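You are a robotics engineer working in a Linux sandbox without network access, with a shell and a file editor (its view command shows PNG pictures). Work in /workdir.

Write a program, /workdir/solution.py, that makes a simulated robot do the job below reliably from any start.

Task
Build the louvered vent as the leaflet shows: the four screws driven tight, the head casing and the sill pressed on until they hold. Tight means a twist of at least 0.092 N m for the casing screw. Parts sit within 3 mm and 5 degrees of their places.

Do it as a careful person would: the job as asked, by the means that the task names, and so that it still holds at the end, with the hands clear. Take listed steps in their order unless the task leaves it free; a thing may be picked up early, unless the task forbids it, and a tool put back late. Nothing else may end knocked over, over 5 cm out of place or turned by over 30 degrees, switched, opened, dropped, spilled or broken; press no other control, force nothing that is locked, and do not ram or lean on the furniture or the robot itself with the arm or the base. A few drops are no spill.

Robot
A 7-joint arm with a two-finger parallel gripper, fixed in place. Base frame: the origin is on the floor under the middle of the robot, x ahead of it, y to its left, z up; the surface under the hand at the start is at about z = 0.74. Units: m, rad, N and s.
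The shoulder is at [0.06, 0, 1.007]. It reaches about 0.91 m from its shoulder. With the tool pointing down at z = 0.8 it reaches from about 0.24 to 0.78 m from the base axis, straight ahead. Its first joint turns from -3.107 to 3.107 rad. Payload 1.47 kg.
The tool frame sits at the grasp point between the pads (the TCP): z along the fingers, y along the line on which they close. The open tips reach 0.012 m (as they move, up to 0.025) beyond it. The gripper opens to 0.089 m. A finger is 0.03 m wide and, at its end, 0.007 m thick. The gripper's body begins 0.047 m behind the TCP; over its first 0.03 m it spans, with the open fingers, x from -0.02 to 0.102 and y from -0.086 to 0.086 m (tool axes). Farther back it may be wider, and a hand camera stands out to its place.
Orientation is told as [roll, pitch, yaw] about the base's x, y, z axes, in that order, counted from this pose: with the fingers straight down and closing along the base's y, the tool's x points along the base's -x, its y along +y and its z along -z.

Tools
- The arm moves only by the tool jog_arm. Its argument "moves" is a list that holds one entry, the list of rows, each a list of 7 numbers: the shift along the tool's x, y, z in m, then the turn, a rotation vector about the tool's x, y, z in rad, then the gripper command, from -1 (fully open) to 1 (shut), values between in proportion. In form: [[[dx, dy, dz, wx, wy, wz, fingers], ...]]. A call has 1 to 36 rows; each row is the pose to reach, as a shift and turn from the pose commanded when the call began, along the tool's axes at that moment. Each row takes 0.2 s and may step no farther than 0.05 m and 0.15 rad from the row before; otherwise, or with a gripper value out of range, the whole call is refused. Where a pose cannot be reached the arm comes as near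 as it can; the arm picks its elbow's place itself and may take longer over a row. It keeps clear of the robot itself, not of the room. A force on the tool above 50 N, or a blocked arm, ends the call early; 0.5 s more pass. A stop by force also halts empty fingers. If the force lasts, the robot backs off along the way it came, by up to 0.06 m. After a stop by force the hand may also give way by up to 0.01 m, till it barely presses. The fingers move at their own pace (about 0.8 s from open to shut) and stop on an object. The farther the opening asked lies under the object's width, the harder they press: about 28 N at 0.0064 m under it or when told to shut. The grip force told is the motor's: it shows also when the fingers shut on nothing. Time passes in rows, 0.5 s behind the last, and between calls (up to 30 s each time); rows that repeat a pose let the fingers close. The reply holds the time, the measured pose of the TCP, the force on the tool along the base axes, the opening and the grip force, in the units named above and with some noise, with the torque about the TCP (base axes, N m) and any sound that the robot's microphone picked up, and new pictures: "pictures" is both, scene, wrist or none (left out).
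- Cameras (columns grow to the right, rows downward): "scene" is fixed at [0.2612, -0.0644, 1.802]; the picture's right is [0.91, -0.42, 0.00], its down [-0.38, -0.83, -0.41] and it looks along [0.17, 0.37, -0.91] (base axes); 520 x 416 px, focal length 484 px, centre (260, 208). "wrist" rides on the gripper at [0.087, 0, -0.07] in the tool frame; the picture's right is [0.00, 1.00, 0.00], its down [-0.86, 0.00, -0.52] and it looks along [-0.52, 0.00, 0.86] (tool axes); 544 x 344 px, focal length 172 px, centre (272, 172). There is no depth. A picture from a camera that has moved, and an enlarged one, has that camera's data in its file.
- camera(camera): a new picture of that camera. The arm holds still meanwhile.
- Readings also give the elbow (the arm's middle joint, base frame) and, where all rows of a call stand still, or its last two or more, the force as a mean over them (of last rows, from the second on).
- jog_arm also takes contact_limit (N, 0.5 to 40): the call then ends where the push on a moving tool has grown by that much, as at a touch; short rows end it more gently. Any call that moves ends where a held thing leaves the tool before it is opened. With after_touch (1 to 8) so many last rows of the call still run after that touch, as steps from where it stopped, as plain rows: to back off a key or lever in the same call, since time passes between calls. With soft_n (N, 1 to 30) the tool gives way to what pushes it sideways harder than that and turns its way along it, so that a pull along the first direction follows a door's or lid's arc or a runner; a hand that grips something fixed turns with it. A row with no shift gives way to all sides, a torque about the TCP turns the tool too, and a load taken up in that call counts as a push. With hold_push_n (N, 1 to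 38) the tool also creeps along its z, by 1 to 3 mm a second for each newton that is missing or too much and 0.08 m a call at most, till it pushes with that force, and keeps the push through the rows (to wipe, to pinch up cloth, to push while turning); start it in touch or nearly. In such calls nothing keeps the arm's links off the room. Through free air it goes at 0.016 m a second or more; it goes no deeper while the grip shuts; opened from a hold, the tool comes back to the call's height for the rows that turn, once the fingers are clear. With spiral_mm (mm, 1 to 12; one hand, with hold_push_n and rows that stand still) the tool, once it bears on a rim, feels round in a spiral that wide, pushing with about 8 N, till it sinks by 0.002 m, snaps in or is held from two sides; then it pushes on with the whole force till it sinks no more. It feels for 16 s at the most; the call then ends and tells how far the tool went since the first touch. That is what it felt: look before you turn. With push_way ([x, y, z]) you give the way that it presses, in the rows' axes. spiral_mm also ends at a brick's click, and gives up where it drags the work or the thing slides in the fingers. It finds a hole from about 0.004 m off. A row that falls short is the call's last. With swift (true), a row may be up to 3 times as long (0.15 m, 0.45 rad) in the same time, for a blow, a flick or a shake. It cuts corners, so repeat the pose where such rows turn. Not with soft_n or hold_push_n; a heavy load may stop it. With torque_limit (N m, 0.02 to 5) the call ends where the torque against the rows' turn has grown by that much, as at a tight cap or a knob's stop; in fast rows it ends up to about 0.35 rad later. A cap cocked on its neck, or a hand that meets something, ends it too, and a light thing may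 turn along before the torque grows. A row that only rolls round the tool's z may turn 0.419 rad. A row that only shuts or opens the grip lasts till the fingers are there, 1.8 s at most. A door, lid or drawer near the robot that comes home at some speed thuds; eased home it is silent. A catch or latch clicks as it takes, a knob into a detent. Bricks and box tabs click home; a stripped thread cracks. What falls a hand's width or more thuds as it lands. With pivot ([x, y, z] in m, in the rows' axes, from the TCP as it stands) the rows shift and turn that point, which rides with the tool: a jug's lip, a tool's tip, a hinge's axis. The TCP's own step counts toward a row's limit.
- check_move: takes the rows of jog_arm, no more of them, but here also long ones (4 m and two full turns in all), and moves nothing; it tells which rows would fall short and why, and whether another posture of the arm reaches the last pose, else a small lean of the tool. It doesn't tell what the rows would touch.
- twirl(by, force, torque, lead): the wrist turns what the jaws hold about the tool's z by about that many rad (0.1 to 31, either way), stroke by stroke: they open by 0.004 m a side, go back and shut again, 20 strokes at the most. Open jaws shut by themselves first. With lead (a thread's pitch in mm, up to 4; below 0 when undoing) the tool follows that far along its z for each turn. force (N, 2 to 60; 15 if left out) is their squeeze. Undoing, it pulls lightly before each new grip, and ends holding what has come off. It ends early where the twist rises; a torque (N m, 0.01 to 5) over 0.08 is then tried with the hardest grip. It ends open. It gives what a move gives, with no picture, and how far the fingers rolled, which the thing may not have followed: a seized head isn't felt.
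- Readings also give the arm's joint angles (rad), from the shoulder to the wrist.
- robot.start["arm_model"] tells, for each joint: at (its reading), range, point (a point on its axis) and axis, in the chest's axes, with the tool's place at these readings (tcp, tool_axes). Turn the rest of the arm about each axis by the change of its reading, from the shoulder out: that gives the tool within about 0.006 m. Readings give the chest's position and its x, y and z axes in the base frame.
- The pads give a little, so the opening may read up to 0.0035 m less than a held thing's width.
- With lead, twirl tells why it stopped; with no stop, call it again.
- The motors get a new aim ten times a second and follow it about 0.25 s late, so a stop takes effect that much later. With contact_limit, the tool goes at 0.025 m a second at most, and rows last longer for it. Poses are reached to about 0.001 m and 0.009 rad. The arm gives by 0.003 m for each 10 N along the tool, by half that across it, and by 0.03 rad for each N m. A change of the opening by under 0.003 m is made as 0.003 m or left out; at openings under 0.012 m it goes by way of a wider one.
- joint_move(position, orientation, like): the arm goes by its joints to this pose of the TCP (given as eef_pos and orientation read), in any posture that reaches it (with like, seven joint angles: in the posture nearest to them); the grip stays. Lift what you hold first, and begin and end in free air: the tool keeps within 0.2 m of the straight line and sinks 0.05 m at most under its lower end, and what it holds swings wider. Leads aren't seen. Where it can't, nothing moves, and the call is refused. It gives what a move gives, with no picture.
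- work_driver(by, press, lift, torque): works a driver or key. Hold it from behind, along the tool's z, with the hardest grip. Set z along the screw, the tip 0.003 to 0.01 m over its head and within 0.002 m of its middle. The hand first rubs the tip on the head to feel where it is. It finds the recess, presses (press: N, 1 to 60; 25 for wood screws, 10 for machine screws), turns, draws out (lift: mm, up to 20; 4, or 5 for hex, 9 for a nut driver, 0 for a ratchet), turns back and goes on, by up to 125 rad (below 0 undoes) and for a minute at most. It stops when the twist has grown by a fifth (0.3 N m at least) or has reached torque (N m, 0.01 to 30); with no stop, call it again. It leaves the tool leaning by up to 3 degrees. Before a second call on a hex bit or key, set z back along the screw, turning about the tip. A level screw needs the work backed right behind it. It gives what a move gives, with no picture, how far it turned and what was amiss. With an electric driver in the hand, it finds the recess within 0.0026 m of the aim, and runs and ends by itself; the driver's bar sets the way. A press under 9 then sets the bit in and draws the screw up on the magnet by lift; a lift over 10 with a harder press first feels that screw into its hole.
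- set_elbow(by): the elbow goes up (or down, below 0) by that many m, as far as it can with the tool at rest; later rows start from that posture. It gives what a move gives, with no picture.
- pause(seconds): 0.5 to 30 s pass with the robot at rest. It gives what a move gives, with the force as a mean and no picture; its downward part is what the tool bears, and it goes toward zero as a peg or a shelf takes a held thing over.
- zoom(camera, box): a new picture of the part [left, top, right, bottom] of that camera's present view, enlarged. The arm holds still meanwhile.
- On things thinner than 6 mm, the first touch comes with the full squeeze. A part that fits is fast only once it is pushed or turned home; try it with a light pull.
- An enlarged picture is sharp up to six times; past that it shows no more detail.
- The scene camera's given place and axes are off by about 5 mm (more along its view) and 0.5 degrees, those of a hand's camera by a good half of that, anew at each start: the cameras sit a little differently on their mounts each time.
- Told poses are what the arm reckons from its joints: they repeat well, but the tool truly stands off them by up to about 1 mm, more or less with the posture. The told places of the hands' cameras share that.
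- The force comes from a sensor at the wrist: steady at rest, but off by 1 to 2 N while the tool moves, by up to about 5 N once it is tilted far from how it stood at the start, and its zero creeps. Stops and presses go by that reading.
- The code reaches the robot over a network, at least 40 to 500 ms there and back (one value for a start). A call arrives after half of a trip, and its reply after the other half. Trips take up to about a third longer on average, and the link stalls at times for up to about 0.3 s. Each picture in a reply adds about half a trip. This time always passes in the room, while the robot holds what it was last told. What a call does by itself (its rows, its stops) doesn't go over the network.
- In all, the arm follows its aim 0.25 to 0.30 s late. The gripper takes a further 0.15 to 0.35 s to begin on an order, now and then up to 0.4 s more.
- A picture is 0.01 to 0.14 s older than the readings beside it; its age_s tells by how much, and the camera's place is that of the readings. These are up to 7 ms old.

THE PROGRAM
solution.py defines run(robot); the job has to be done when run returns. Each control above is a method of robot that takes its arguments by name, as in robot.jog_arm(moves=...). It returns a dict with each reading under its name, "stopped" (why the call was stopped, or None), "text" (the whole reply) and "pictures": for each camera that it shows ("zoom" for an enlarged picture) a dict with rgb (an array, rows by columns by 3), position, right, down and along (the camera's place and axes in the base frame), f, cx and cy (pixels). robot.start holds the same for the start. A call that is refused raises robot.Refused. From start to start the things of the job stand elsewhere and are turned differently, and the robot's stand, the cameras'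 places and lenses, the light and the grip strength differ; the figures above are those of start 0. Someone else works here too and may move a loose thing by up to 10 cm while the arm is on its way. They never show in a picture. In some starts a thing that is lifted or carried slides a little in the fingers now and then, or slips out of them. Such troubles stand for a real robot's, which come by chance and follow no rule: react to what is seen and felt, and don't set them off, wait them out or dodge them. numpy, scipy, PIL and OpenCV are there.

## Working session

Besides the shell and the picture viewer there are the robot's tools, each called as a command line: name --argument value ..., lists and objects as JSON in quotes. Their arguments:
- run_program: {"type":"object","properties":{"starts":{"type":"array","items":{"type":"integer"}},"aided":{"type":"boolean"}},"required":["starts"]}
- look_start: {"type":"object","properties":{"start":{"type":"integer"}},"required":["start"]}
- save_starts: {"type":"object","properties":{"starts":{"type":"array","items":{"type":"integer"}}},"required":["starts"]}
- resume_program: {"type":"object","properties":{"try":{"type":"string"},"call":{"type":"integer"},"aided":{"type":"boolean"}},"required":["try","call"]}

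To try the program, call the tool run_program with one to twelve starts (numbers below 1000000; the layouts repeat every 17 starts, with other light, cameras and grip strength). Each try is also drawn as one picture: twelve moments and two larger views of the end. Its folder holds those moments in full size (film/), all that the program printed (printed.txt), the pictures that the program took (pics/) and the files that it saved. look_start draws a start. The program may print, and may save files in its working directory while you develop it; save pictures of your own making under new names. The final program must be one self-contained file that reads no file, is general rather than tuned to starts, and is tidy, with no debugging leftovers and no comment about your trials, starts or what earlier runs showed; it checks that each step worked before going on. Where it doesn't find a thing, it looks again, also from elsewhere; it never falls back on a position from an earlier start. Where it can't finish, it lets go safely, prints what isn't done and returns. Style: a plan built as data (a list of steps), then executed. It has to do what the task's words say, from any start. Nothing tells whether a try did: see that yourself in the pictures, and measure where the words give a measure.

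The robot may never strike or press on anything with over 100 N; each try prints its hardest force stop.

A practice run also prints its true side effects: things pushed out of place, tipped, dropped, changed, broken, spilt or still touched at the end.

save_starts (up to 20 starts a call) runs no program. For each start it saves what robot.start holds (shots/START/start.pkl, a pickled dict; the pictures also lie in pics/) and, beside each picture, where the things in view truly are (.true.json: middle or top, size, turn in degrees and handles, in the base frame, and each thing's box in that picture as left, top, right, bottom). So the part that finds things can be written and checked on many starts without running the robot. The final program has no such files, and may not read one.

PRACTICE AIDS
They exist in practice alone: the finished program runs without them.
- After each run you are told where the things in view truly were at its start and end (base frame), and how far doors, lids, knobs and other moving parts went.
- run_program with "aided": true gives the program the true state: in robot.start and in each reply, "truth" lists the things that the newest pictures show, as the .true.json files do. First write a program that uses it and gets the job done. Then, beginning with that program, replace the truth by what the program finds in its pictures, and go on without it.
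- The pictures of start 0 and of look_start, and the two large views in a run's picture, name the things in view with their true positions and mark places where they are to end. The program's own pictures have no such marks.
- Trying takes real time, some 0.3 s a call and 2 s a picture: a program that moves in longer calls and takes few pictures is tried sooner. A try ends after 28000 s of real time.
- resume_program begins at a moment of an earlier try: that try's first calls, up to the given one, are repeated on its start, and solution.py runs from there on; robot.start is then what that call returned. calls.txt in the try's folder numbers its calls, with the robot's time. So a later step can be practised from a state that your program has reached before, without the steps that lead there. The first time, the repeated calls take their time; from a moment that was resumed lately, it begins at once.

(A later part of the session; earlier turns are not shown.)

```bash
cd /workdir/dev && cat p3_vision.py
```

```text
# ---------------------------------------------------------------- pictures

def camera_of(picture):
    return Pose(picture["position"], np.column_stack([picture["right"], picture["down"], picture["along"]]))


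def tones(rgb):
    red, green, blue = np.log(cv2.GaussianBlur(rgb.astype(np.float32), (0, 0), 0.7) + 4).transpose(2, 0, 1)
    return np.dstack([red - green, blue - green, green])


def table_tone(rgb):
    """The commonest tone among the greenish pixels."""
    pixels = tones(rgb).reshape(-1, 3)
    pixels = pixels[(pixels[:, 0] < -0.02) & (pixels[:, 0] + pixels[:, 1] < -0.15) & (pixels[:, 2] > 3.8)]
    if len(pixels) < 2000:
        raise Trouble("the table is not in view")
    tone = np.median(pixels, 0)
    for _ in range(5):
        tone = np.median(pixels[np.linalg.norm(pixels[:, :2] - tone[:2], axis=1) < 0.06], 0)
    return tone


def nudge(pose, change):
    """A pose shifted along and turned about its own axes."""
    return pose @ Pose(change[:3], turn(change[3:]))


class View:
    """A picture, with the means to find things in it."""

    def __init__(self, picture, correction, table, hand=()):
        self.rgb, self.told = picture["rgb"], camera_of(picture)
        self.camera = self.told @ correction
        self.f, self.centre = picture["f"], np.array([picture["cx"], picture["cy"]]) - 0.5
        self.tones = tones(self.rgb) - np.float32(table)
        self.depth = np.full(self.rgb.shape[:2], 9.0, np.float32)
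        self.open = np.zeros(self.rgb.shape[:2], np.float32)
        self.open[4:-4, 4:-4] = 1
        for corners in hand:
            cv2.fillConvexPoly(self.open, cv2.convexHull(np.int32(self.project(corners))), 0)

    def project(self, points, camera=None):
        local = (camera or self.camera).local(points)
        return self.centre + self.f * local[..., :2] / np.maximum(local[..., 2:], 1e-3)

    def shows(self, points):
        """Which of the points lie in the picture, and not behind the hand or a known thing."""
        points = np.atleast_2d(points)
        pixels = self.project(points)[None]
        before = self.camera.local(points)[:, 2] < self.sample(self.depth, pixels)[0] + 3 * MM
        return before & (self.sample(self.open, pixels)[0] > 0.9)

    def pixel_size(self, points):
        return self.camera.local(points)[..., 2] / self.f

    def ray(self, pixel):
        """The way in which a pixel looks, per metre of depth."""
        return np.insert((pixel - self.centre) / self.f, 2, 1, axis=-1) @ self.camera.R.T

    def at_height(self, pixel, z):
        ray = self.ray(pixel)
        return self.camera.p + ray * (z - self.camera.p[2]) / ray[2]

    def likeness(self, material):
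        """How much each pixel looks like a material, from 0 to 1. A burnt-out colour is only a bound."""
        if material.startswith("not "):
            return 1 - self.likeness(material[4:])
        tone, hue, light = MATERIALS[material]
        off = (self.tones - np.float32(tone)) / np.float32([hue, hue, light])
        off[..., 0] = np.where(self.rgb[..., 0] > 243, np.maximum(off[..., 0], 0), off[..., 0])
        off[..., 1] = np.where(self.rgb[..., 1] > 243, np.minimum(off[..., 1], 0), off[..., 1])
        return np.exp(-0.5 * (off ** 2).sum(-1))

    @staticmethod
    def sample(image, pixels, border=cv2.BORDER_CONSTANT):
        return cv2.remap(image, pixels.astype(np.float32), None, cv2.INTER_LINEAR, borderMode=border)

    def flatten(self, image, middle, span, step):
        """An image as seen from straight above, on the level of a point, and the points of its cells."""
        ticks = np.arange(-int(span / step), int(span / step) + 1) * step
        points = middle + ticks[None, :, None] * X + ticks[:, None, None] * Y
        blur = 0.4 * step / max(self.pixel_size(middle), 1e-6)
        if 0.5 < blur < 10:
            image = cv2.GaussianBlur(image, (0, 0), blur)
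        return self.sample(image, self.project(points)), points

    def _flat_likeness(self, material, middle, span, step):
        """A likeness from above. "not ..." is anything but that material, "thin ..." its narrow stretches."""
        kind, _, name = material.rpartition(" ")
        flat = self.flatten(self.likeness(name), middle, span, step)[0]
        if kind == "thin":
            disc = cv2.getStructuringElement(cv2.MORPH_ELLIPSE, (2 * int(5 * MM / step) + 1,) * 2)
            return flat - cv2.morphologyEx(cv2.blur(flat, (3, 3)), cv2.MORPH_OPEN, disc)
        return -flat if kind == "not" else flat

    def search(self, faces, middle, span, step, count=1, spacing=0.03):
        """The best (score, pose) for a set of top faces that lie on the level of middle."""
        flats = [self._flat_likeness(material, middle + height * MM * Z, span, step)
                 for material, height, _, _ in faces]
        points = self.flatten(self.tones, middle, span, step)[1]
        radius = max(np.linalg.norm(np.vstack(outlines), axis=1).max() + margin * MM
                     for _, _, outlines, margin in faces)
        half = int(radius / step) + 2
        best, best_yaw = np.full(flats[0].shape, -9.0), np.zeros(flats[0].shape)
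        for yaw in np.linspace(0, 2 * np.pi, int(np.clip(3 * radius / step, 36, 120)), endpoint=False):
            score = 0
            for flat, (_, _, outlines, margin) in zip(flats, faces):
                inside = np.zeros((2 * half + 1, 2 * half + 1), np.uint8)
                for outline in outlines:
                    corners = outline @ turn(Z * yaw)[:2, :2].T / step + half
                    cv2.fillPoly(inside, [np.int32(corners * 16 + 0.5)], 1, shift=4)
                around = (cv2.distanceTransform(1 - inside, cv2.DIST_L2, 3) <= margin * MM / step) & (inside == 0)
                score = score + cv2.filter2D(flat, -1, np.float32(inside / inside.sum() - around / around.sum()),
                                             borderType=cv2.BORDER_CONSTANT) / len(faces)
            best_yaw[score > best] = yaw
            best = np.maximum(best, score)
        found = []
        for _ in range(count):
            cell = np.unravel_index(best.argmax(), best.shape)
            found.append((best[cell], Pose.flat(*points[cell], best_yaw[cell])))
            best[np.linalg.norm(points - points[cell], axis=-1) < spacing] = -9
        return found

    def _outline(self, part, pose):
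        """For each piece and hole: its material, points on its outline, and the way out of the material."""
        rims = [(*piece, 1) for piece in part.pieces] + [(*hole, -1) for hole in part.holes]
        pixels = [self.project(pose @ corners) for _, corners, _ in rims]
        hulls = [cv2.convexHull(np.float32(p), returnPoints=False).ravel() for p in pixels]
        for i, (material, corners, side) in enumerate(rims):
            points, normals = [], []
            for a, b in zip(hulls[i], np.roll(hulls[i], -1)):
                way = pixels[i][b] - pixels[i][a]
                length = np.linalg.norm(way)
                count = int(np.clip(length / 5, 1, 300))
                points.append(corners[a] + np.outer((np.arange(count) + 0.5) / count, corners[b] - corners[a]))
                normals.append(np.tile(side * np.array([way[1], -way[0]]) / max(length, 1e-9), (count, 1)))
            points, normals = np.vstack(points), np.vstack(normals)
            keep = self.shows(pose @ points)
            for j, (other, _) in enumerate(part.pieces):
                if j != i and side > 0 and (other == material or j > i):
                    rim = np.float32(pixels[j][hulls[j]])
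                    keep &= [cv2.pointPolygonTest(rim, tuple(p), True) < -1 for p in self.project(pose @ points)]
            if keep.any():
                yield material, points[keep], normals[keep]

    def _falls(self, likeness, pixels, normals, reach):
        """Where the likeness falls most along each normal (px), and by how much."""
        ticks = np.arange(-reach - 4, reach + 5)
        profile = self.sample(likeness, pixels[:, None] + ticks[:, None] * normals[:, None], cv2.BORDER_REPLICATE)
        fall = ndimage.correlate1d(profile, [0.2, 0.4, 0.4, 0, -0.4, -0.4, -0.2], axis=1)[:, 3:-3]
        ticks, rows = ticks[3:-3], np.arange(len(fall))
        peak = 1 + (fall * (1 - 0.3 * (ticks / reach) ** 2))[:, 1:-1].argmax(1)
        left, middle, right = (fall[rows, peak + k] for k in (-1, 0, 1))
        between = np.clip(0.5 * (right - left) / np.maximum(2 * middle - left - right, 1e-3), -1, 1)
        return ticks[peak] + between, middle

    def edges(self, part, pose, within):
        """For points on a part's outline: their normals, where their edges show, the pixel size, the contrast."""
        for material, points, normals in self._outline(part, pose):
            pixels, scale = self.project(pose @ points), self.pixel_size(pose @ points)
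            offsets, falls = self._falls(self.likeness(material), pixels, normals,
                                         int(np.clip(max(within, MM) / np.median(scale), 3, 60)))
            yield points, normals, pixels + offsets[:, None] * normals, scale, falls

    def fit(self, part, pose, play, reach):
        return fit_outline([self], part, pose, play, reach)

    def hole(self, place, diameter, reach):
        """The pixel of a dark round hole in a level face, near a place; None if there is none."""
        step, radius = diameter / 24, 12
        flat, points = self.flatten(np.exp(self.tones[..., 2]), place, reach + diameter, step)
        ticks = np.arange(-2 * radius, 2 * radius + 1)
        apart = np.hypot(ticks[None], ticks[:, None])
        inner, outer = apart < 0.75 * radius, (apart > 1.2 * radius) & (apart < 1.6 * radius)
        rim = cv2.erode(cv2.blur(flat, (5, 5)), np.uint8(outer))
        contrast = rim - cv2.filter2D(flat, -1, np.float32(inner / inner.sum()))
        contrast = contrast[2 * radius:-2 * radius, 2 * radius:-2 * radius]
        row, column = np.unravel_index(contrast.argmax(), contrast.shape)
        window = np.s_[row:row + len(ticks), column:column + len(ticks)]
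        bright, dark = np.median(flat[window][outer]), np.median(flat[window][inner])
        if contrast.max() < 0.2 * bright or dark > 0.65 * bright:
            return None
        weight = np.clip(2 * (bright - flat[window]) / (bright - dark) - 0.5, 0, 1) * (apart < 1.4 * radius)
        if not 0.6 < weight.sum() / (np.pi * radius ** 2) < 1.35:
            return None
        return self.project(np.tensordot(weight, points[window], 2) / weight.sum())

    def point(self, side, place, reach):
        """The tip of an upright pointed bar on the level of a place, and how clearly it shows.

        side: the bar's outline as it shows on that level, by length from the tip and half width.
        """
        step, way = 0.2 * MM, unit((place - self.camera.p) * (1, 1, 0))
        half = int(side.max() / step) + 1
        ticks = np.arange(-int(reach / step) - half, int(reach / step) + half + 1) * step
        points = place + ticks[:, None, None] * way + ticks[None, :, None] * np.cross(Z, way)
        flat = np.exp(self.sample(self.tones[..., 2], self.project(points), cv2.BORDER_REPLICATE))
        slope = np.clip(np.gradient(flat, axis=1) / (0.05 * np.percentile(flat, 80)), -1, 1)
        scores = []
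        for sign, start in product((1, -1), range(len(side) - 1)):
            line = np.zeros((2 * half + 1, 2 * half + 1), np.float32)
            cv2.line(line, *np.int32(side[start:start + 2, ::-1] * (sign, 1) / step + half + 0.5), 1, 2)
            scores.append(cv2.filter2D(sign * slope, -1, line / line.sum()))
        score = (np.mean(scores, 0) + np.min(scores, 0))[half:-half, half:-half] / 2
        return points[half:-half, half:-half][np.unravel_index(score.argmax(), score.shape)], score.max()


def fit_outline(views, part, pose, play, reach):
    """Fit a part's outline, found within reach (m). play: how far it may be off in each of six ways.

    The outline may show a little swollen or shrunk. Gives the pose, and the share that was found
    of those stretches of the outline that tell the worst seen way.
    """
    play = np.array(play, float)
    free = np.flatnonzero(play)
    amounts, start = np.zeros(len(free) + 1), pose

    def posed(amounts):
        change = np.zeros(6)
        change[free] = amounts[:-1] * play[free]
        return nudge(start, change)

    def misses(amounts):
        trial = posed(amounts)
        pixels = np.vstack([view.project(trial @ points) for view, (points, *_) in found])
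        return (((pixels - targets) * normals).sum(1) + 0.5 * amounts[-1]) * scale / slack

    for within in (reach, 0.7 * reach, 0.4 * reach, 0.2 * reach, 0):
        found = [(view, edges) for view in views for edges in view.edges(part, pose, within)]
        if not found:
            return start, 0.0
        _, normals, targets, scale, falls = map(np.concatenate, zip(*(edges for _, edges in found)))
        slack = np.maximum(np.maximum(0.3 * within, 0.3 * MM), 0.7 * scale)
        weight = np.clip(falls / 0.3 - 0.3, 0, 1)
        amounts = least_squares(lambda a: np.r_[misses(a) * weight, a], amounts, loss="cauchy").x
        pose = posed(amounts)
    met = (np.abs(misses(amounts)) < 2.5) & (falls > 0.2)
    telling = [((misses(amounts + 0.01 * way) - misses(amounts)) / 0.01) ** 2 for way in np.eye(len(amounts))[:-1]]
    return pose, min(say @ met / (say.sum() + 1) for say in telling)


class Lookout:
    """Finds a bar-shaped part in any pose, from several views of it among known things."""

    WAYS = 8

    def __init__(self, views, part, room, alike):
        """alike: how the names of the known things of the part's colour begin."""
        self.views, self.part, self.maps = views, part, []
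        for view in views:
            view.depth = room.depths(view, "")
            twins = cv2.dilate(np.uint8(room.depths(view, alike) < view.depth + MM), np.ones((5, 5), np.uint8))
            self.maps.append(self._evidence(view, twins))
            view.open *= 1 - twins
        self.spots, self.axes, self.areas = [], [], []
        for axis in range(3):
            ticks = [np.linspace(-half, half, 3 + 2 * int(half / 0.007))[1::2] for half in part.half]
            ticks[axis] = [part.half[axis]]
            face = np.stack(np.meshgrid(*ticks), -1).reshape(-1, 3)
            self.spots += list(face)
            self.axes += [axis] * len(face)
            self.areas += [part.half.prod() / part.half[axis] / len(face)] * len(face)
        self.spots, self.areas = np.float32(self.spots), np.float32(self.areas) / sum(self.areas)
        rim = [(part.half * (np.roll((along, side, -side), axis)), np.eye(3)[axis]) for axis in range(3) for side in (1, -1)
               for along in np.linspace(-1, 1, 1 + 2 * int(part.half[axis] / 0.006))[1::2]]
        self.rim, self.runs = np.float32(rim).transpose(1, 0, 2)

    def _evidence(self, view, twins):
        """How much each pixel speaks for the part, and how near it is to an unexplained edge of each direction."""
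        like = np.clip(3 * sum(view.likeness(material) for material, _ in self.part.pieces) - 0.3, 0, 1)
        bends = np.abs(cv2.Laplacian(1 / view.depth, -1))
        due = cv2.dilate(np.uint8(bends > 2e-3), np.ones((5, 5), np.uint8))
        slopes = [np.int16(100 * cv2.Sobel(view.tones, -1, *order)) for order in ((1, 0), (0, 1))]
        edges = cv2.Canny(*slopes, 20, 40, L2gradient=True) > 0
        plain = 1 - cv2.dilate(np.uint8(edges), np.ones((7, 7), np.uint8))
        steps = cv2.dilate(np.uint8(bends > 0.05), np.ones((3, 3), np.uint8))
        gain = 2 * like - 2 + np.where(twins, steps * plain, 1)
        edges &= (due == 0) & (cv2.dilate(like, np.ones((5, 5), np.uint8)) > 0.5)
        across, down = (np.float32(slope) for slope in slopes)
        angle = np.arctan2((2 * across * down).sum(-1), (across ** 2 - down ** 2).sum(-1))
        near = []
        for way in range(self.WAYS):
            along = edges & (np.cos(angle - 2 * np.pi * way / self.WAYS) < -0.8)
            near.append(np.exp(-cv2.distanceTransform(np.uint8(~along), cv2.DIST_L2, 3) / 4) * view.open)
        return np.float32(gain * view.open), np.vstack(near)

    def scores(self, centres, turns):
        """How well each of many poses of the part's middle accounts for the pictures."""
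        total = 0
        for view, (gain, near) in zip(self.views, self.maps):
            eye = np.einsum("pi,pij->pj", view.camera.p - centres, turns)
            into = (view.camera.R.T @ turns).transpose(0, 2, 1)

            def shown(points):
                local = points * np.sign(eye)[:, None] @ into + view.camera.local(centres)[:, None]
                pixels = view.centre + view.f * local[..., :2] / local[..., 2:]
                return local, pixels, local[..., 2] < view.sample(view.depth, pixels) + 3 * MM

            local, pixels, seen = shown(self.spots)
            facing = np.abs(eye / np.linalg.norm(eye, axis=1, keepdims=True))[:, self.axes]
            total += (view.sample(gain, pixels) * seen * facing * (0.3 / local[..., 2]) ** 2) @ self.areas
            local, pixels, seen = shown(self.rim)
            runs = self.runs @ into
            runs = runs[..., :2] - runs[..., 2:] * local[..., :2] / local[..., 2:]
            ways = np.round(np.arctan2(runs[..., 1], runs[..., 0]) / np.pi * self.WAYS) % self.WAYS
            pixels[..., 1] += ways * len(gain)
            total += (view.sample(near, pixels) * seen * np.linalg.norm(runs, axis=-1)).mean(1)
        return total / len(self.views)

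    def find(self, spot, span, barred, guesses=()):
        """The best pose within a span of a spot on the table, and its score. Some guesses are tried too.

        barred tells at which of some places the part's middle cannot be.
        """
        random = np.random.default_rng()
        centres = spot + random.uniform((-span, -span, 0), (span, span, 0.09), (30000, 3))
        turns = Rotation.from_quat(random.normal(size=(30000, 4))).as_matrix()
        best = np.argsort(barred(centres) - self.scores(centres, turns))[:500]
        centres = np.array([*centres[best], *(pose @ self.part.middle for pose in guesses)])
        turns = np.array([*turns[best], *(pose.R for pose in guesses)])
        arms = np.linalg.norm(self.part.half * (1 - np.eye(3)), axis=1)
        for count, step in zip(np.geomspace(len(centres), 8, 45).astype(int), np.geomspace(0.015, 0.0005, 45)):
            change = random.normal(size=(len(centres), 16, 6)) * (random.random((len(centres), 16, 6)) < 0.6) * step
            change[:, 0] = 0
            spins = Rotation.from_rotvec(change[..., 3:].reshape(-1, 3) / arms).as_matrix().reshape(-1, 16, 3, 3)
            centres, turns = centres[:, None] + change[..., :3], turns[:, None] @ spins
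            places = centres.reshape(-1, 3)
            scores = (self.scores(places, turns.reshape(-1, 3, 3)) - barred(places)).reshape(-1, 16)
            rows = np.argsort(-scores.max(1))[:count]
            centres, turns = centres[rows, scores[rows].argmax(1)], turns[rows, scores[rows].argmax(1)]
        return Pose(centres[0], turns[0]) @ Pose(-self.part.middle), scores.max()


class Eye:
    """The camera on the hand."""

    def __init__(self, arm):
        self.arm = arm
        picture = arm.robot.start["pictures"]["wrist"]
        self.mount = arm.tool.inv() @ camera_of(picture)
        self.f, self.centre = picture["f"], np.array([picture["cx"], picture["cy"]])
        self.size = np.array(picture["rgb"].shape[1::-1])
        self.correction, self.table = Pose(), None

    def _view(self, picture):
        hand = [self.arm.tool @ corners for corners in hand_blocks(self.arm.gap)]
        return View(picture, self.correction, self.table, hand)

    def whole(self):
        picture = self.arm.robot.camera(camera="wrist")["pictures"]["wrist"]
        if self.table is None:
            self.table = table_tone(picture["rgb"][:self.size[1] // 2])
        return self._view(picture)

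    def look(self, points, margin=0.01):
        """A picture of some points and a margin round them, as large as it can be."""
        local = (self.arm.tool @ self.mount @ self.correction).local(np.atleast_2d(points))
        depth = np.maximum(local[:, 2:], 0.02)
        pixels, rim = self.centre + self.f * local[:, :2] / depth, self.f * margin / depth
        low, high = np.clip((pixels - rim).min(0), 0, self.size), np.clip((pixels + rim).max(0), 0, self.size)
        half = self.size / 2 * np.clip(((high - low) / self.size).max(), 1 / 6, 0.999)
        middle = np.clip((low + high) / 2, half, self.size - half)
        box = [float(edge) for edge in (*(middle - half), *(middle + half))]
        return self._view(self.arm.robot.zoom(camera="wrist", box=box)["pictures"]["zoom"])

    def aimed(self, target, yaw, slant, distance):
        """The tool's pose for seeing a target, clear of the fingers; the sight slants toward the yaw."""
        sight = np.sin(slant) * heading(yaw) - np.cos(slant) * Z
        axes = axes_from(sight, np.cross(heading(yaw), Z)) @ turn(-8 * DEG * X)
        return Pose(target - distance * sight, axes) @ self.mount.inv()

    @staticmethod
    def locate(sightings, frame):
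        """The frame's pose on the table from (view, hole, pixel) sightings, and the worst miss."""
        def misses(values):
            pose = nudge(frame, np.r_[values[:2], 0, 0, 0, values[2]])
            return np.concatenate([(view.project(pose @ hole) - pixel) * view.pixel_size(frame @ hole) / MM
                                   for view, hole, pixel in sightings])

        answer = least_squares(misses, np.zeros(3), x_scale=0.005)
        return nudge(frame, np.r_[answer.x[:2], 0, 0, 0, answer.x[2]]), np.abs(answer.fun).max() * MM

    def calibrate(self, sightings, frame):
        """Find the camera's true mounting and the frame's pose from (view, hole, pixel) sightings."""
        play = np.array([4 * MM] * 3 + [0.006] * 3)

        def unpack(values):
            shift = np.r_[values[6:9], 0, 0, values[9]]
            return nudge(Pose(), values[:6]), nudge(frame, shift)

        def misses(values):
            correction, pose = unpack(values)
            return np.concatenate([(view.project(pose @ hole, view.told @ correction) - pixel)
                                   * view.pixel_size(frame @ hole) / (0.3 * MM)
                                   for view, hole, pixel in sightings] + [values[:6] / play])

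        answer = least_squares(misses, np.zeros(10), loss="soft_l1", x_scale=0.005)
        self.correction, pose = unpack(answer.x)
        return pose, 0.3 * MM * np.median(np.abs(answer.fun[:-6]))
```

```bash
cd /workdir/dev && cat p4_room.py
```

```text
# ---------------------------------------------------------------- the hand in the room

TABLE = 0.74
LITTER = 31
SLIDE = 22 * MM
RISES = (0, 0.075, 0.1, 0.125, 0.15, 0.18, 0.21, 0.25, 0.3, 0.36, 0.44)
FLAT = (20 * MM, 20 * MM, 0, 0, 0, 0.3)
ANYHOW = (3 * MM, 3 * MM, 3 * MM, 0.1, 0.1, 0.1)
STANDING = (5 * MM, 5 * MM, MM, 0.02, 0.02, 0.2)


class Ground:
    """What lies on the table round a point, from a picture taken above it.

    known: the corners of convex things that are left out of it.
    """

    SPAN = 0.16

    def __init__(self, view, middle, known=()):
        self.middle, self.eye = middle + 3 * MM * Z, view.camera.p
        table = view.flatten(view.likeness("table"), self.middle, self.SPAN, MM)[0]
        free = np.uint8(cv2.medianBlur(table, 3) > 0.2)
        self.table = cv2.morphologyEx(free, cv2.MORPH_OPEN, np.ones((5, 5), np.uint8))
        for corners in known:
            hull = cv2.convexHull(np.int32(self._cells(self._shadows(corners)[0]) + 0.5))
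            cv2.fillConvexPoly(free, hull, 1)
            cv2.polylines(free, [hull], True, 1, thickness=4)
        self.open = cv2.distanceTransform(cv2.medianBlur(free, 9), cv2.DIST_L2, 5) * MM
        if self.table.any():
            cv2.fillConvexPoly(self.table, cv2.convexHull(cv2.findNonZero(self.table)), 1)
            free |= 1 - cv2.erode(self.table, np.ones((5, 5), np.uint8))
        self.distance = cv2.distanceTransform(free, cv2.DIST_L2, 5) * MM

    def _shadows(self, points):
        """Where on the table some points show in the picture, and how much enlarged."""
        scale = (self.eye[2] - self.middle[2]) / np.maximum(self.eye[2] - points[:, 2], MM)
        return self.eye + (points - self.eye) * scale[:, None], scale

    def _cells(self, points):
        return (points - self.middle)[:, :2] / MM + int(self.SPAN / MM)

    def bears(self, points):
        return View.sample(self.table, self._cells(points)[None]).all()

    def shows_empty(self, points, radii):
        """Which spheres the camera has seen through, down to the table or to a known thing."""
        shadows, scale = self._shadows(points)
        return View.sample(self.open, self._cells(shadows)[None])[0] > (radii + 3 * MM) * scale

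    def clearance(self, points, radii):
        beside = View.sample(self.distance, self._cells(points)[None])[0]
        above = np.maximum(0, points[:, 2] - self.middle[2] + (3 - LITTER) * MM)
        return (np.hypot(beside, above) - radii).min()


class Room:
    """The table and the things on it, as boxes: x, y and z limits (mm) in the axes of a pose."""

    def __init__(self):
        self.things = {}
        self.put("robot", Pose(), (-100, 110, -100, 100, 0, 1080))
        for name, top in (("table", 0), ("litter", LITTER), ("unseen", 270)):
            self.put(name, Pose(TABLE * Z), (-2000, 2000, -2000, 2000, -500, top))

    def put(self, name, pose, *boxes):
        low, high = np.reshape(boxes, (-1, 1, 3, 2)).transpose(3, 0, 1, 2) * MM
        self.things[name] = (pose, (low + high) / 2, (high - low) / 2)

    def drop(self, name):
        self.things.pop(name, None)

    @contextmanager
    def having(self, name, pose, *boxes):
        """Count a thing in for a while."""
        self.put(name, pose, *boxes)
        try:
            yield
        finally:
            self.drop(name)

    def low_boxes(self):
        """The corners of each box that stands less than a hand high on the table."""
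        signs = np.array([(x, y, z) for x in (-1, 1) for y in (-1, 1) for z in (-1, 1)])
        boxes = [pose @ (middle + signs * half) for pose, middles, halves in self.things.values()
                 for middle, half in zip(middles, halves)]
        return [corners for corners in boxes if np.abs(corners[:, 2] - TABLE).max() < 0.1]

    def depths(self, view, names):
        """For each pixel of a view, the depth of the nearest of the things whose names begin in some ways."""
        depth = np.full(view.depth.shape, 9.0, np.float32)
        rays = view.ray(np.dstack(np.indices(depth.shape)[::-1]))
        for name, (pose, middles, halves) in self.things.items():
            if name.startswith(names) and not name.startswith(("litter", "robot", "leaflet")):
                slopes = np.float32(1 / (rays @ pose.R + 1e-9)).transpose(2, 0, 1).copy()
                for middle, half in zip(np.float32(middles - pose.local(view.camera.p)), np.float32(halves)):
                    reach, spread = middle[0, :, None, None] * slopes, half[0, :, None, None] * np.abs(slopes)
                    near, far = (reach - spread).max(0), (reach + spread).min(0)
                    depth = np.where((0 < near) & (near < far), np.minimum(depth, near), depth)
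        return depth

    def distances(self, points, skip=(), only=""):
        """How far some points are from the things. skip and only hold beginnings of their names."""
        least = np.full(len(points), np.inf)
        for name, (pose, middles, halves) in self.things.items():
            if name.startswith(only) and not name.startswith(tuple(skip)):
                out = np.abs(pose.local(points) - middles) - halves
                apart = np.linalg.norm(np.maximum(out, 0), axis=-1) + np.minimum(out.max(-1), 0)
                least = np.minimum(least, apart.min(0))
        return least

    def clearance(self, points, radii=0, skip=(), only=""):
        return (self.distances(np.atleast_2d(points), skip, only) - radii).min()


def best_of(options, merit):
    """From (cost, option) pairs, the option with the most merit for its cost; None if none has any."""
    best, most = None, -np.inf
    for cost, option in sorted(options, key=lambda pair: pair[0]):
        if 1 - cost <= most:
            break
        worth = merit(option)
        if worth > 0 and worth - cost > most:
            best, most = option, worth - cost
    return best


def round_about(middle, offsets):
    """Offsets (mm) at which to try a fit, the nearest to a middle first."""
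    return sorted(offsets, key=lambda offset: np.linalg.norm(np.subtract(offset, middle)))


def ring(radius, count):
    """No offset, and then some level ones round it."""
    return [np.zeros(3), *(radius * heading(2 * np.pi * k / count) for k in range(count))]


class Worker:
    """Moves, looks, takes and lets go. hold is the pose of the held part in the tool's axes."""

    def __init__(self, robot):
        self.arm = Arm(robot)
        self.eye = Eye(self.arm)
        self.room = Room()
        self.table = TABLE
        self.leads = defaultdict(list)
        self.part = self.hold = self.grip_gap = self.ground = None
        self.astray = {}

    def on_table(self, point):
        return np.r_[point[:2], self.table]

    def _spheres(self, pose, q, gap):
        """The hand, the held part, and the forearm wherever the arm may choose to put its elbow."""
        _, shoulder, _, elbow, _, wrist, _ = self.arm.model.forward(q)[1]
        elbows = [wrist + turn(unit(wrist - shoulder) * swing) @ (elbow - wrist) for swing in (-0.6, 0, 0.6)]
        hand, forearm = hand_spheres(gap), np.vstack([np.linspace(wrist, end, 7)[:5] for end in elbows])
        load = self.hold @ self.part.bulk if self.part else np.empty((0, 3))
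        return (np.r_[pose @ hand[:, :3], forearm, pose @ load],
                np.r_[hand[:, 3], np.full(len(forearm), 0.06), np.zeros(len(load))])

    def room_for(self, points, radii, skip=()):
        """The room that some spheres leave to the known things, and to the small ones on the table."""
        if self.ground is None or "litter" in skip:
            return self.room.clearance(points, radii, skip), np.inf
        unseen = ~self.ground.shows_empty(points, radii)
        things = min(self.room.clearance(points, radii, ["litter", "leaflet", *skip]),
                     self.room.clearance(points, np.where(unseen, radii, -1), only="leaflet"))
        return things, self.ground.clearance(points, radii)

    def clearance(self, pose, q=None):
        q = self.arm.model.posture(pose) if q is None else q
        return -1.0 if q is None else min(self.room_for(*self._spheres(pose, q, self.arm.gap)))

    def merit(self, pose, gap=None, skip=(), margin=0.01):
        """1 for a pose that is easy to reach and well clear of things, 0 or less for one that won't do."""
        q = self.arm.model.posture(pose) if pose.z[2] < -0.3 else None
        ease = self.arm.model.ease(q)
        if ease <= 0:
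            return -1.0
        things, litter = self.room_for(*self._spheres(pose, q, gap or self.arm.gap), skip)
        return min(1.0, ease / 0.35, things / margin, litter / (3 * MM))

    def nearness(self, goal, start=None):
        """1 if the joints need not turn on the way to a pose, and the less the more they do."""
        q = self.arm.q if start is None else self.arm.model.posture(start)
        return np.exp(-np.abs(self.arm.model.posture(goal) - q).sum() / 20)

    def choose(self, options, what, merit=None):
        choice = best_of(options, merit or self.merit)
        if choice is None:
            raise Trouble(f"no way to {what}")
        return choice

    def glide(self, *poses, **options):
        try:
            self.arm.glide(poses, **options)
        finally:
            self.check_hold()

    def travel(self, goal):
        """Go to a pose through free air. An empty hand stops on the way if the arm's posture has drifted."""
        way = self._way_to(goal)
        if self.part:
            return self.glide(*way, goal)
        self.glide(*way)
        for _ in range(5):
            postures = self.arm.unwinding()
            if not len(postures):
                break
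            if min(self.clearance(self.arm.model.forward(q)[0], q) for q in postures) > 0.025:
                self.arm.unwind()
                break
            higher = self.arm.raised(self.arm.aim, self.arm.aim.p[2] + 0.06)
            if min(self.merit(higher), self.merit(higher.toward(self.arm.aim, 0.5))) <= 0:
                break
            self.glide(higher)
        if max(self.arm.aim.gap_to(goal)) > 2 * MM:
            self.glide(*self._way_to(goal), goal)

    def _way_to(self, goal):
        """A safe way to a place above a pose: a direct one, else by way of a place high up before the robot."""
        start, model = self.arm.aim, self.arm.model
        if self.clearance(goal) < 0:
            raise Trouble("there is no room for the hand")
        for margin in (SLIDE if self.part else 15 * MM, 8 * MM):
            way = self._direct_way(start, goal, margin)
            if way:
                return way
            hub = self.on_table(model.shoulder) + 0.42 * heading(model.outward((start.p + goal.p) / 2)) + 0.36 * Z
            for stop in (Pose(hub, start.R), Pose(hub, goal.R), Pose(hub, start.toward(goal, 0.5).R)):
                if self.merit(stop) > 0.3:
                    legs = self._direct_way(start, stop, margin), self._direct_way(stop, goal, margin)
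                    if all(legs):
                        return [*legs[0], stop, *legs[1]]
        raise Trouble("no free way for the arm")

    def _direct_way(self, start, goal, margin):
        """The lowest way from above one pose to above another that keeps a margin, or None."""
        ends = self.clearance(start), self.clearance(goal)
        need = np.clip(min(ends) - 2 * MM, 3 * MM, margin)
        for level, rise in product((True, False) if self.part else (False,), RISES):
            for way in self.arm.routes(start, goal, self.table + rise, level):
                legs = (start.toward(way[0], 0.5), goal.toward(way[-1], 0.5))
                if (all(self.clearance(pose) >= need for pose in way)
                        and all(self.clearance(leg) > min(need, end - MM) for leg, end in zip(legs, ends))):
                    return way
        return None

    def look_down(self, target, distance, yaw=None, slant=0.0):
        """Bring the camera over a target, as near as can be to the way asked."""
        yaw = self.arm.model.outward(target) if yaw is None else yaw
        options = [(abs(swing) / 3 + abs(tip) + 2 * more, self.eye.aimed(target, yaw + swing, slant + tip, distance + more))
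                   for swing in (0, 0.4, -0.4, 0.8, -0.8, 1.4, -1.4) for tip in (0, 0.15, -0.15, 0.3, 0.5)
                   for more in (0, 0.06, 0.12)]
        self.travel(self.choose(options, "look there"))

    def feel(self, goal, limit=4, step=0.045):
        """Move till the hand meets something. Tells how far short of the goal it ended."""
        way = unit(goal.p - self.arm.aim.p)
        self.arm.move(goal, step=step, contact_limit=limit)
        self.check_hold()
        return (goal.p - self.arm.tool.p) @ way

    def shut_on(self, part, hold, least, most):
        """Shut the fingers, and tell whether they hold something as wide as the part."""
        before = self.arm.gap
        if least < self.arm.set_gap(0) < most:
            self.part, self.hold, self.grip_gap = part, hold, self.arm.gap
            return True
        self.arm.set_gap(before)
        return False

    def check_hold(self):
        if self.part and self.arm.gap < min(0.4 * self.grip_gap, self.grip_gap - 2 * MM):
            lost, self.part = self.part, None
            self.astray[lost] = self.on_table(self.arm.tool @ self.hold @ lost.middle)
            raise Trouble(f"the {lost.name} slipped out of the fingers")

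    def decoys(self, points, alike):
        """Which points lie in known things that look like a part, or where the leaflet may show a picture of it."""
        printed = (self.room.things["leaflet"][0].local(points)[:, 1] > 0) & (points[:, 2] > self.table + 0.02)
        return printed | (self.room.distances(points, only=alike) < MM)

    def survey(self, part, spot, alike, guesses):
        """Look at a spot from four sides for a part that lies anyhow. Gives its pose, or None."""
        outward, views = self.arm.model.outward(spot), []
        self.ground = None
        self.arm.set_gap(0.085)
        for swing, slant in ((0, 35), (80, 35), (-80, 35), (0, 0)):
            self.look_down(spot + 0.03 * Z, 0.3, outward + swing * DEG, slant * DEG)
            views.append(self.eye.look(spot + 0.03 * Z, 0.085 + part.half[0]))
        lookout = Lookout(views, part, self.room, alike)
        pose, score = lookout.find(spot, 0.15, lambda points: self.decoys(points, alike), guesses)
        pose, share = fit_outline(views, part, pose, ANYHOW, 4 * MM)
        note("   SURVEY", part.name, score, share, self.frame.local(pose @ part.middle) * 1000, self.frame.R.T @ pose.R)
        LOG.append(dict(kind="fallen", n=Proxy.n, part=part.name, pose=PP(pose), spot=spot, state=flat_state(self)))
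        if score < 0.25:
            return None
        known = self.room.low_boxes() + [pose @ corners for _, corners in part.pieces]
        self.ground = Ground(views[-1], spot, known)
        return pose

    def find_astray(self, part, alike, guesses=()):
        """The pose of a part that was dropped. If it is not where it fell, the places round about are searched."""
        for offset in ring(0.18, 6):
            spot = self.astray[part] + offset
            for _ in range(3):
                pose = self.survey(part, spot, alike, guesses)
                if pose is None:
                    break
                spot, before = self.on_table(pose @ part.middle), spot
                if np.linalg.norm(spot - before) < 0.075:
                    self.astray[part] = spot
                    return pose
        raise Trouble(f"the {part.name} was not found again")

    def room_to_take(self, grip, gap):
        """The merit of a grip that the hand reaches along its fingers."""
        worth = 1.0
        for back in (0, 0.015, 0.04):
            if worth > 0:
                worth = min(worth, self.merit(grip - back * grip.z, gap, margin=1.5 * MM))
        return worth

    def draw_out(self, unloaded):
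        """Lift the held part clear of what it lies among: first along its own plane, then up. A snag is not forced."""
        start, hand = self.arm.aim, hand_spheres(self.arm.gap)
        pose = start @ self.hold
        points = np.r_[pose @ self.part.grid(7 * MM), start @ hand[:, :3]]
        radii = np.r_[np.zeros(len(points) - len(hand)), hand[:, 3]]
        ways = [pose.R @ unit(way) for way in product((-1, 0, 1), [0], (-1, 0, 1)) if any(way)]

        def rubbing(shift):
            steps = np.r_[np.linspace(0, shift, 2 + int(np.linalg.norm(shift) / 0.006)), shift + np.outer(np.arange(1, 13) * 5 * MM, Z)]
            apart = self.room.distances((points + steps[:, None]).reshape(-1, 3), ["litter", "leaflet"])
            return np.maximum(0, radii - apart.reshape(len(steps), -1)).sum() + np.linalg.norm(shift) / 2

        shifts = [3 * MM * Z] + [far * way for way in ways if way[2] > -0.2 for far in (0.02, 0.045, 0.075, 0.11)]
        for shift in sorted(shifts, key=rubbing)[:4]:
            note("   draw out", self.frame.R.T @ shift * 1000, rubbing(shift), self.arm.force - unloaded)
            for goal in (start + shift, start + shift + 0.075 * Z):
                strain = max(0, (self.arm.force - unloaded) @ unit(goal.p - self.arm.aim.p))
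                if self.feel(goal, 3 + strain) > 3 * MM:
                    break
            else:
                return
            self.feel(start + 0.1 * MM * Z)
        self.let_go(self.grip_gap + 9 * MM)
        self.glide(start - 0.04 * start.z)
        raise Trouble("the part is caught where it lies")

    def gauge(self, place):
        """Touch the held part down at a pose where it will rest, to learn how far it has slid in the fingers."""
        goal = place @ self.hold.inv()
        self.glide(goal + SLIDE * Z)
        slid = self.feel(goal - 4 * MM * Z, 3, 3 * MM) - 4 * MM
        self.hold = (goal + slid * Z).inv() @ place
        self.rise(4 * MM)

    def lay_down(self, pose, gap):
        """Lower the held part toward a pose till it touches, let go, and draw the fingers back."""
        goal = pose @ self.hold.inv()
        self.travel(goal + min(SLIDE, self.part.height) * Z)
        self.feel(goal - 3 * MM * Z, 2.5, 2 * MM)
        self.let_go(gap)
        self.glide(self.arm.aim + 0.01 * Z - 0.035 * self.arm.aim.z)

    def let_go(self, gap):
        self.part = None
        self.arm.set_gap(gap)

    def rise(self, height):
        self.glide(self.arm.aim + height * Z)
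```

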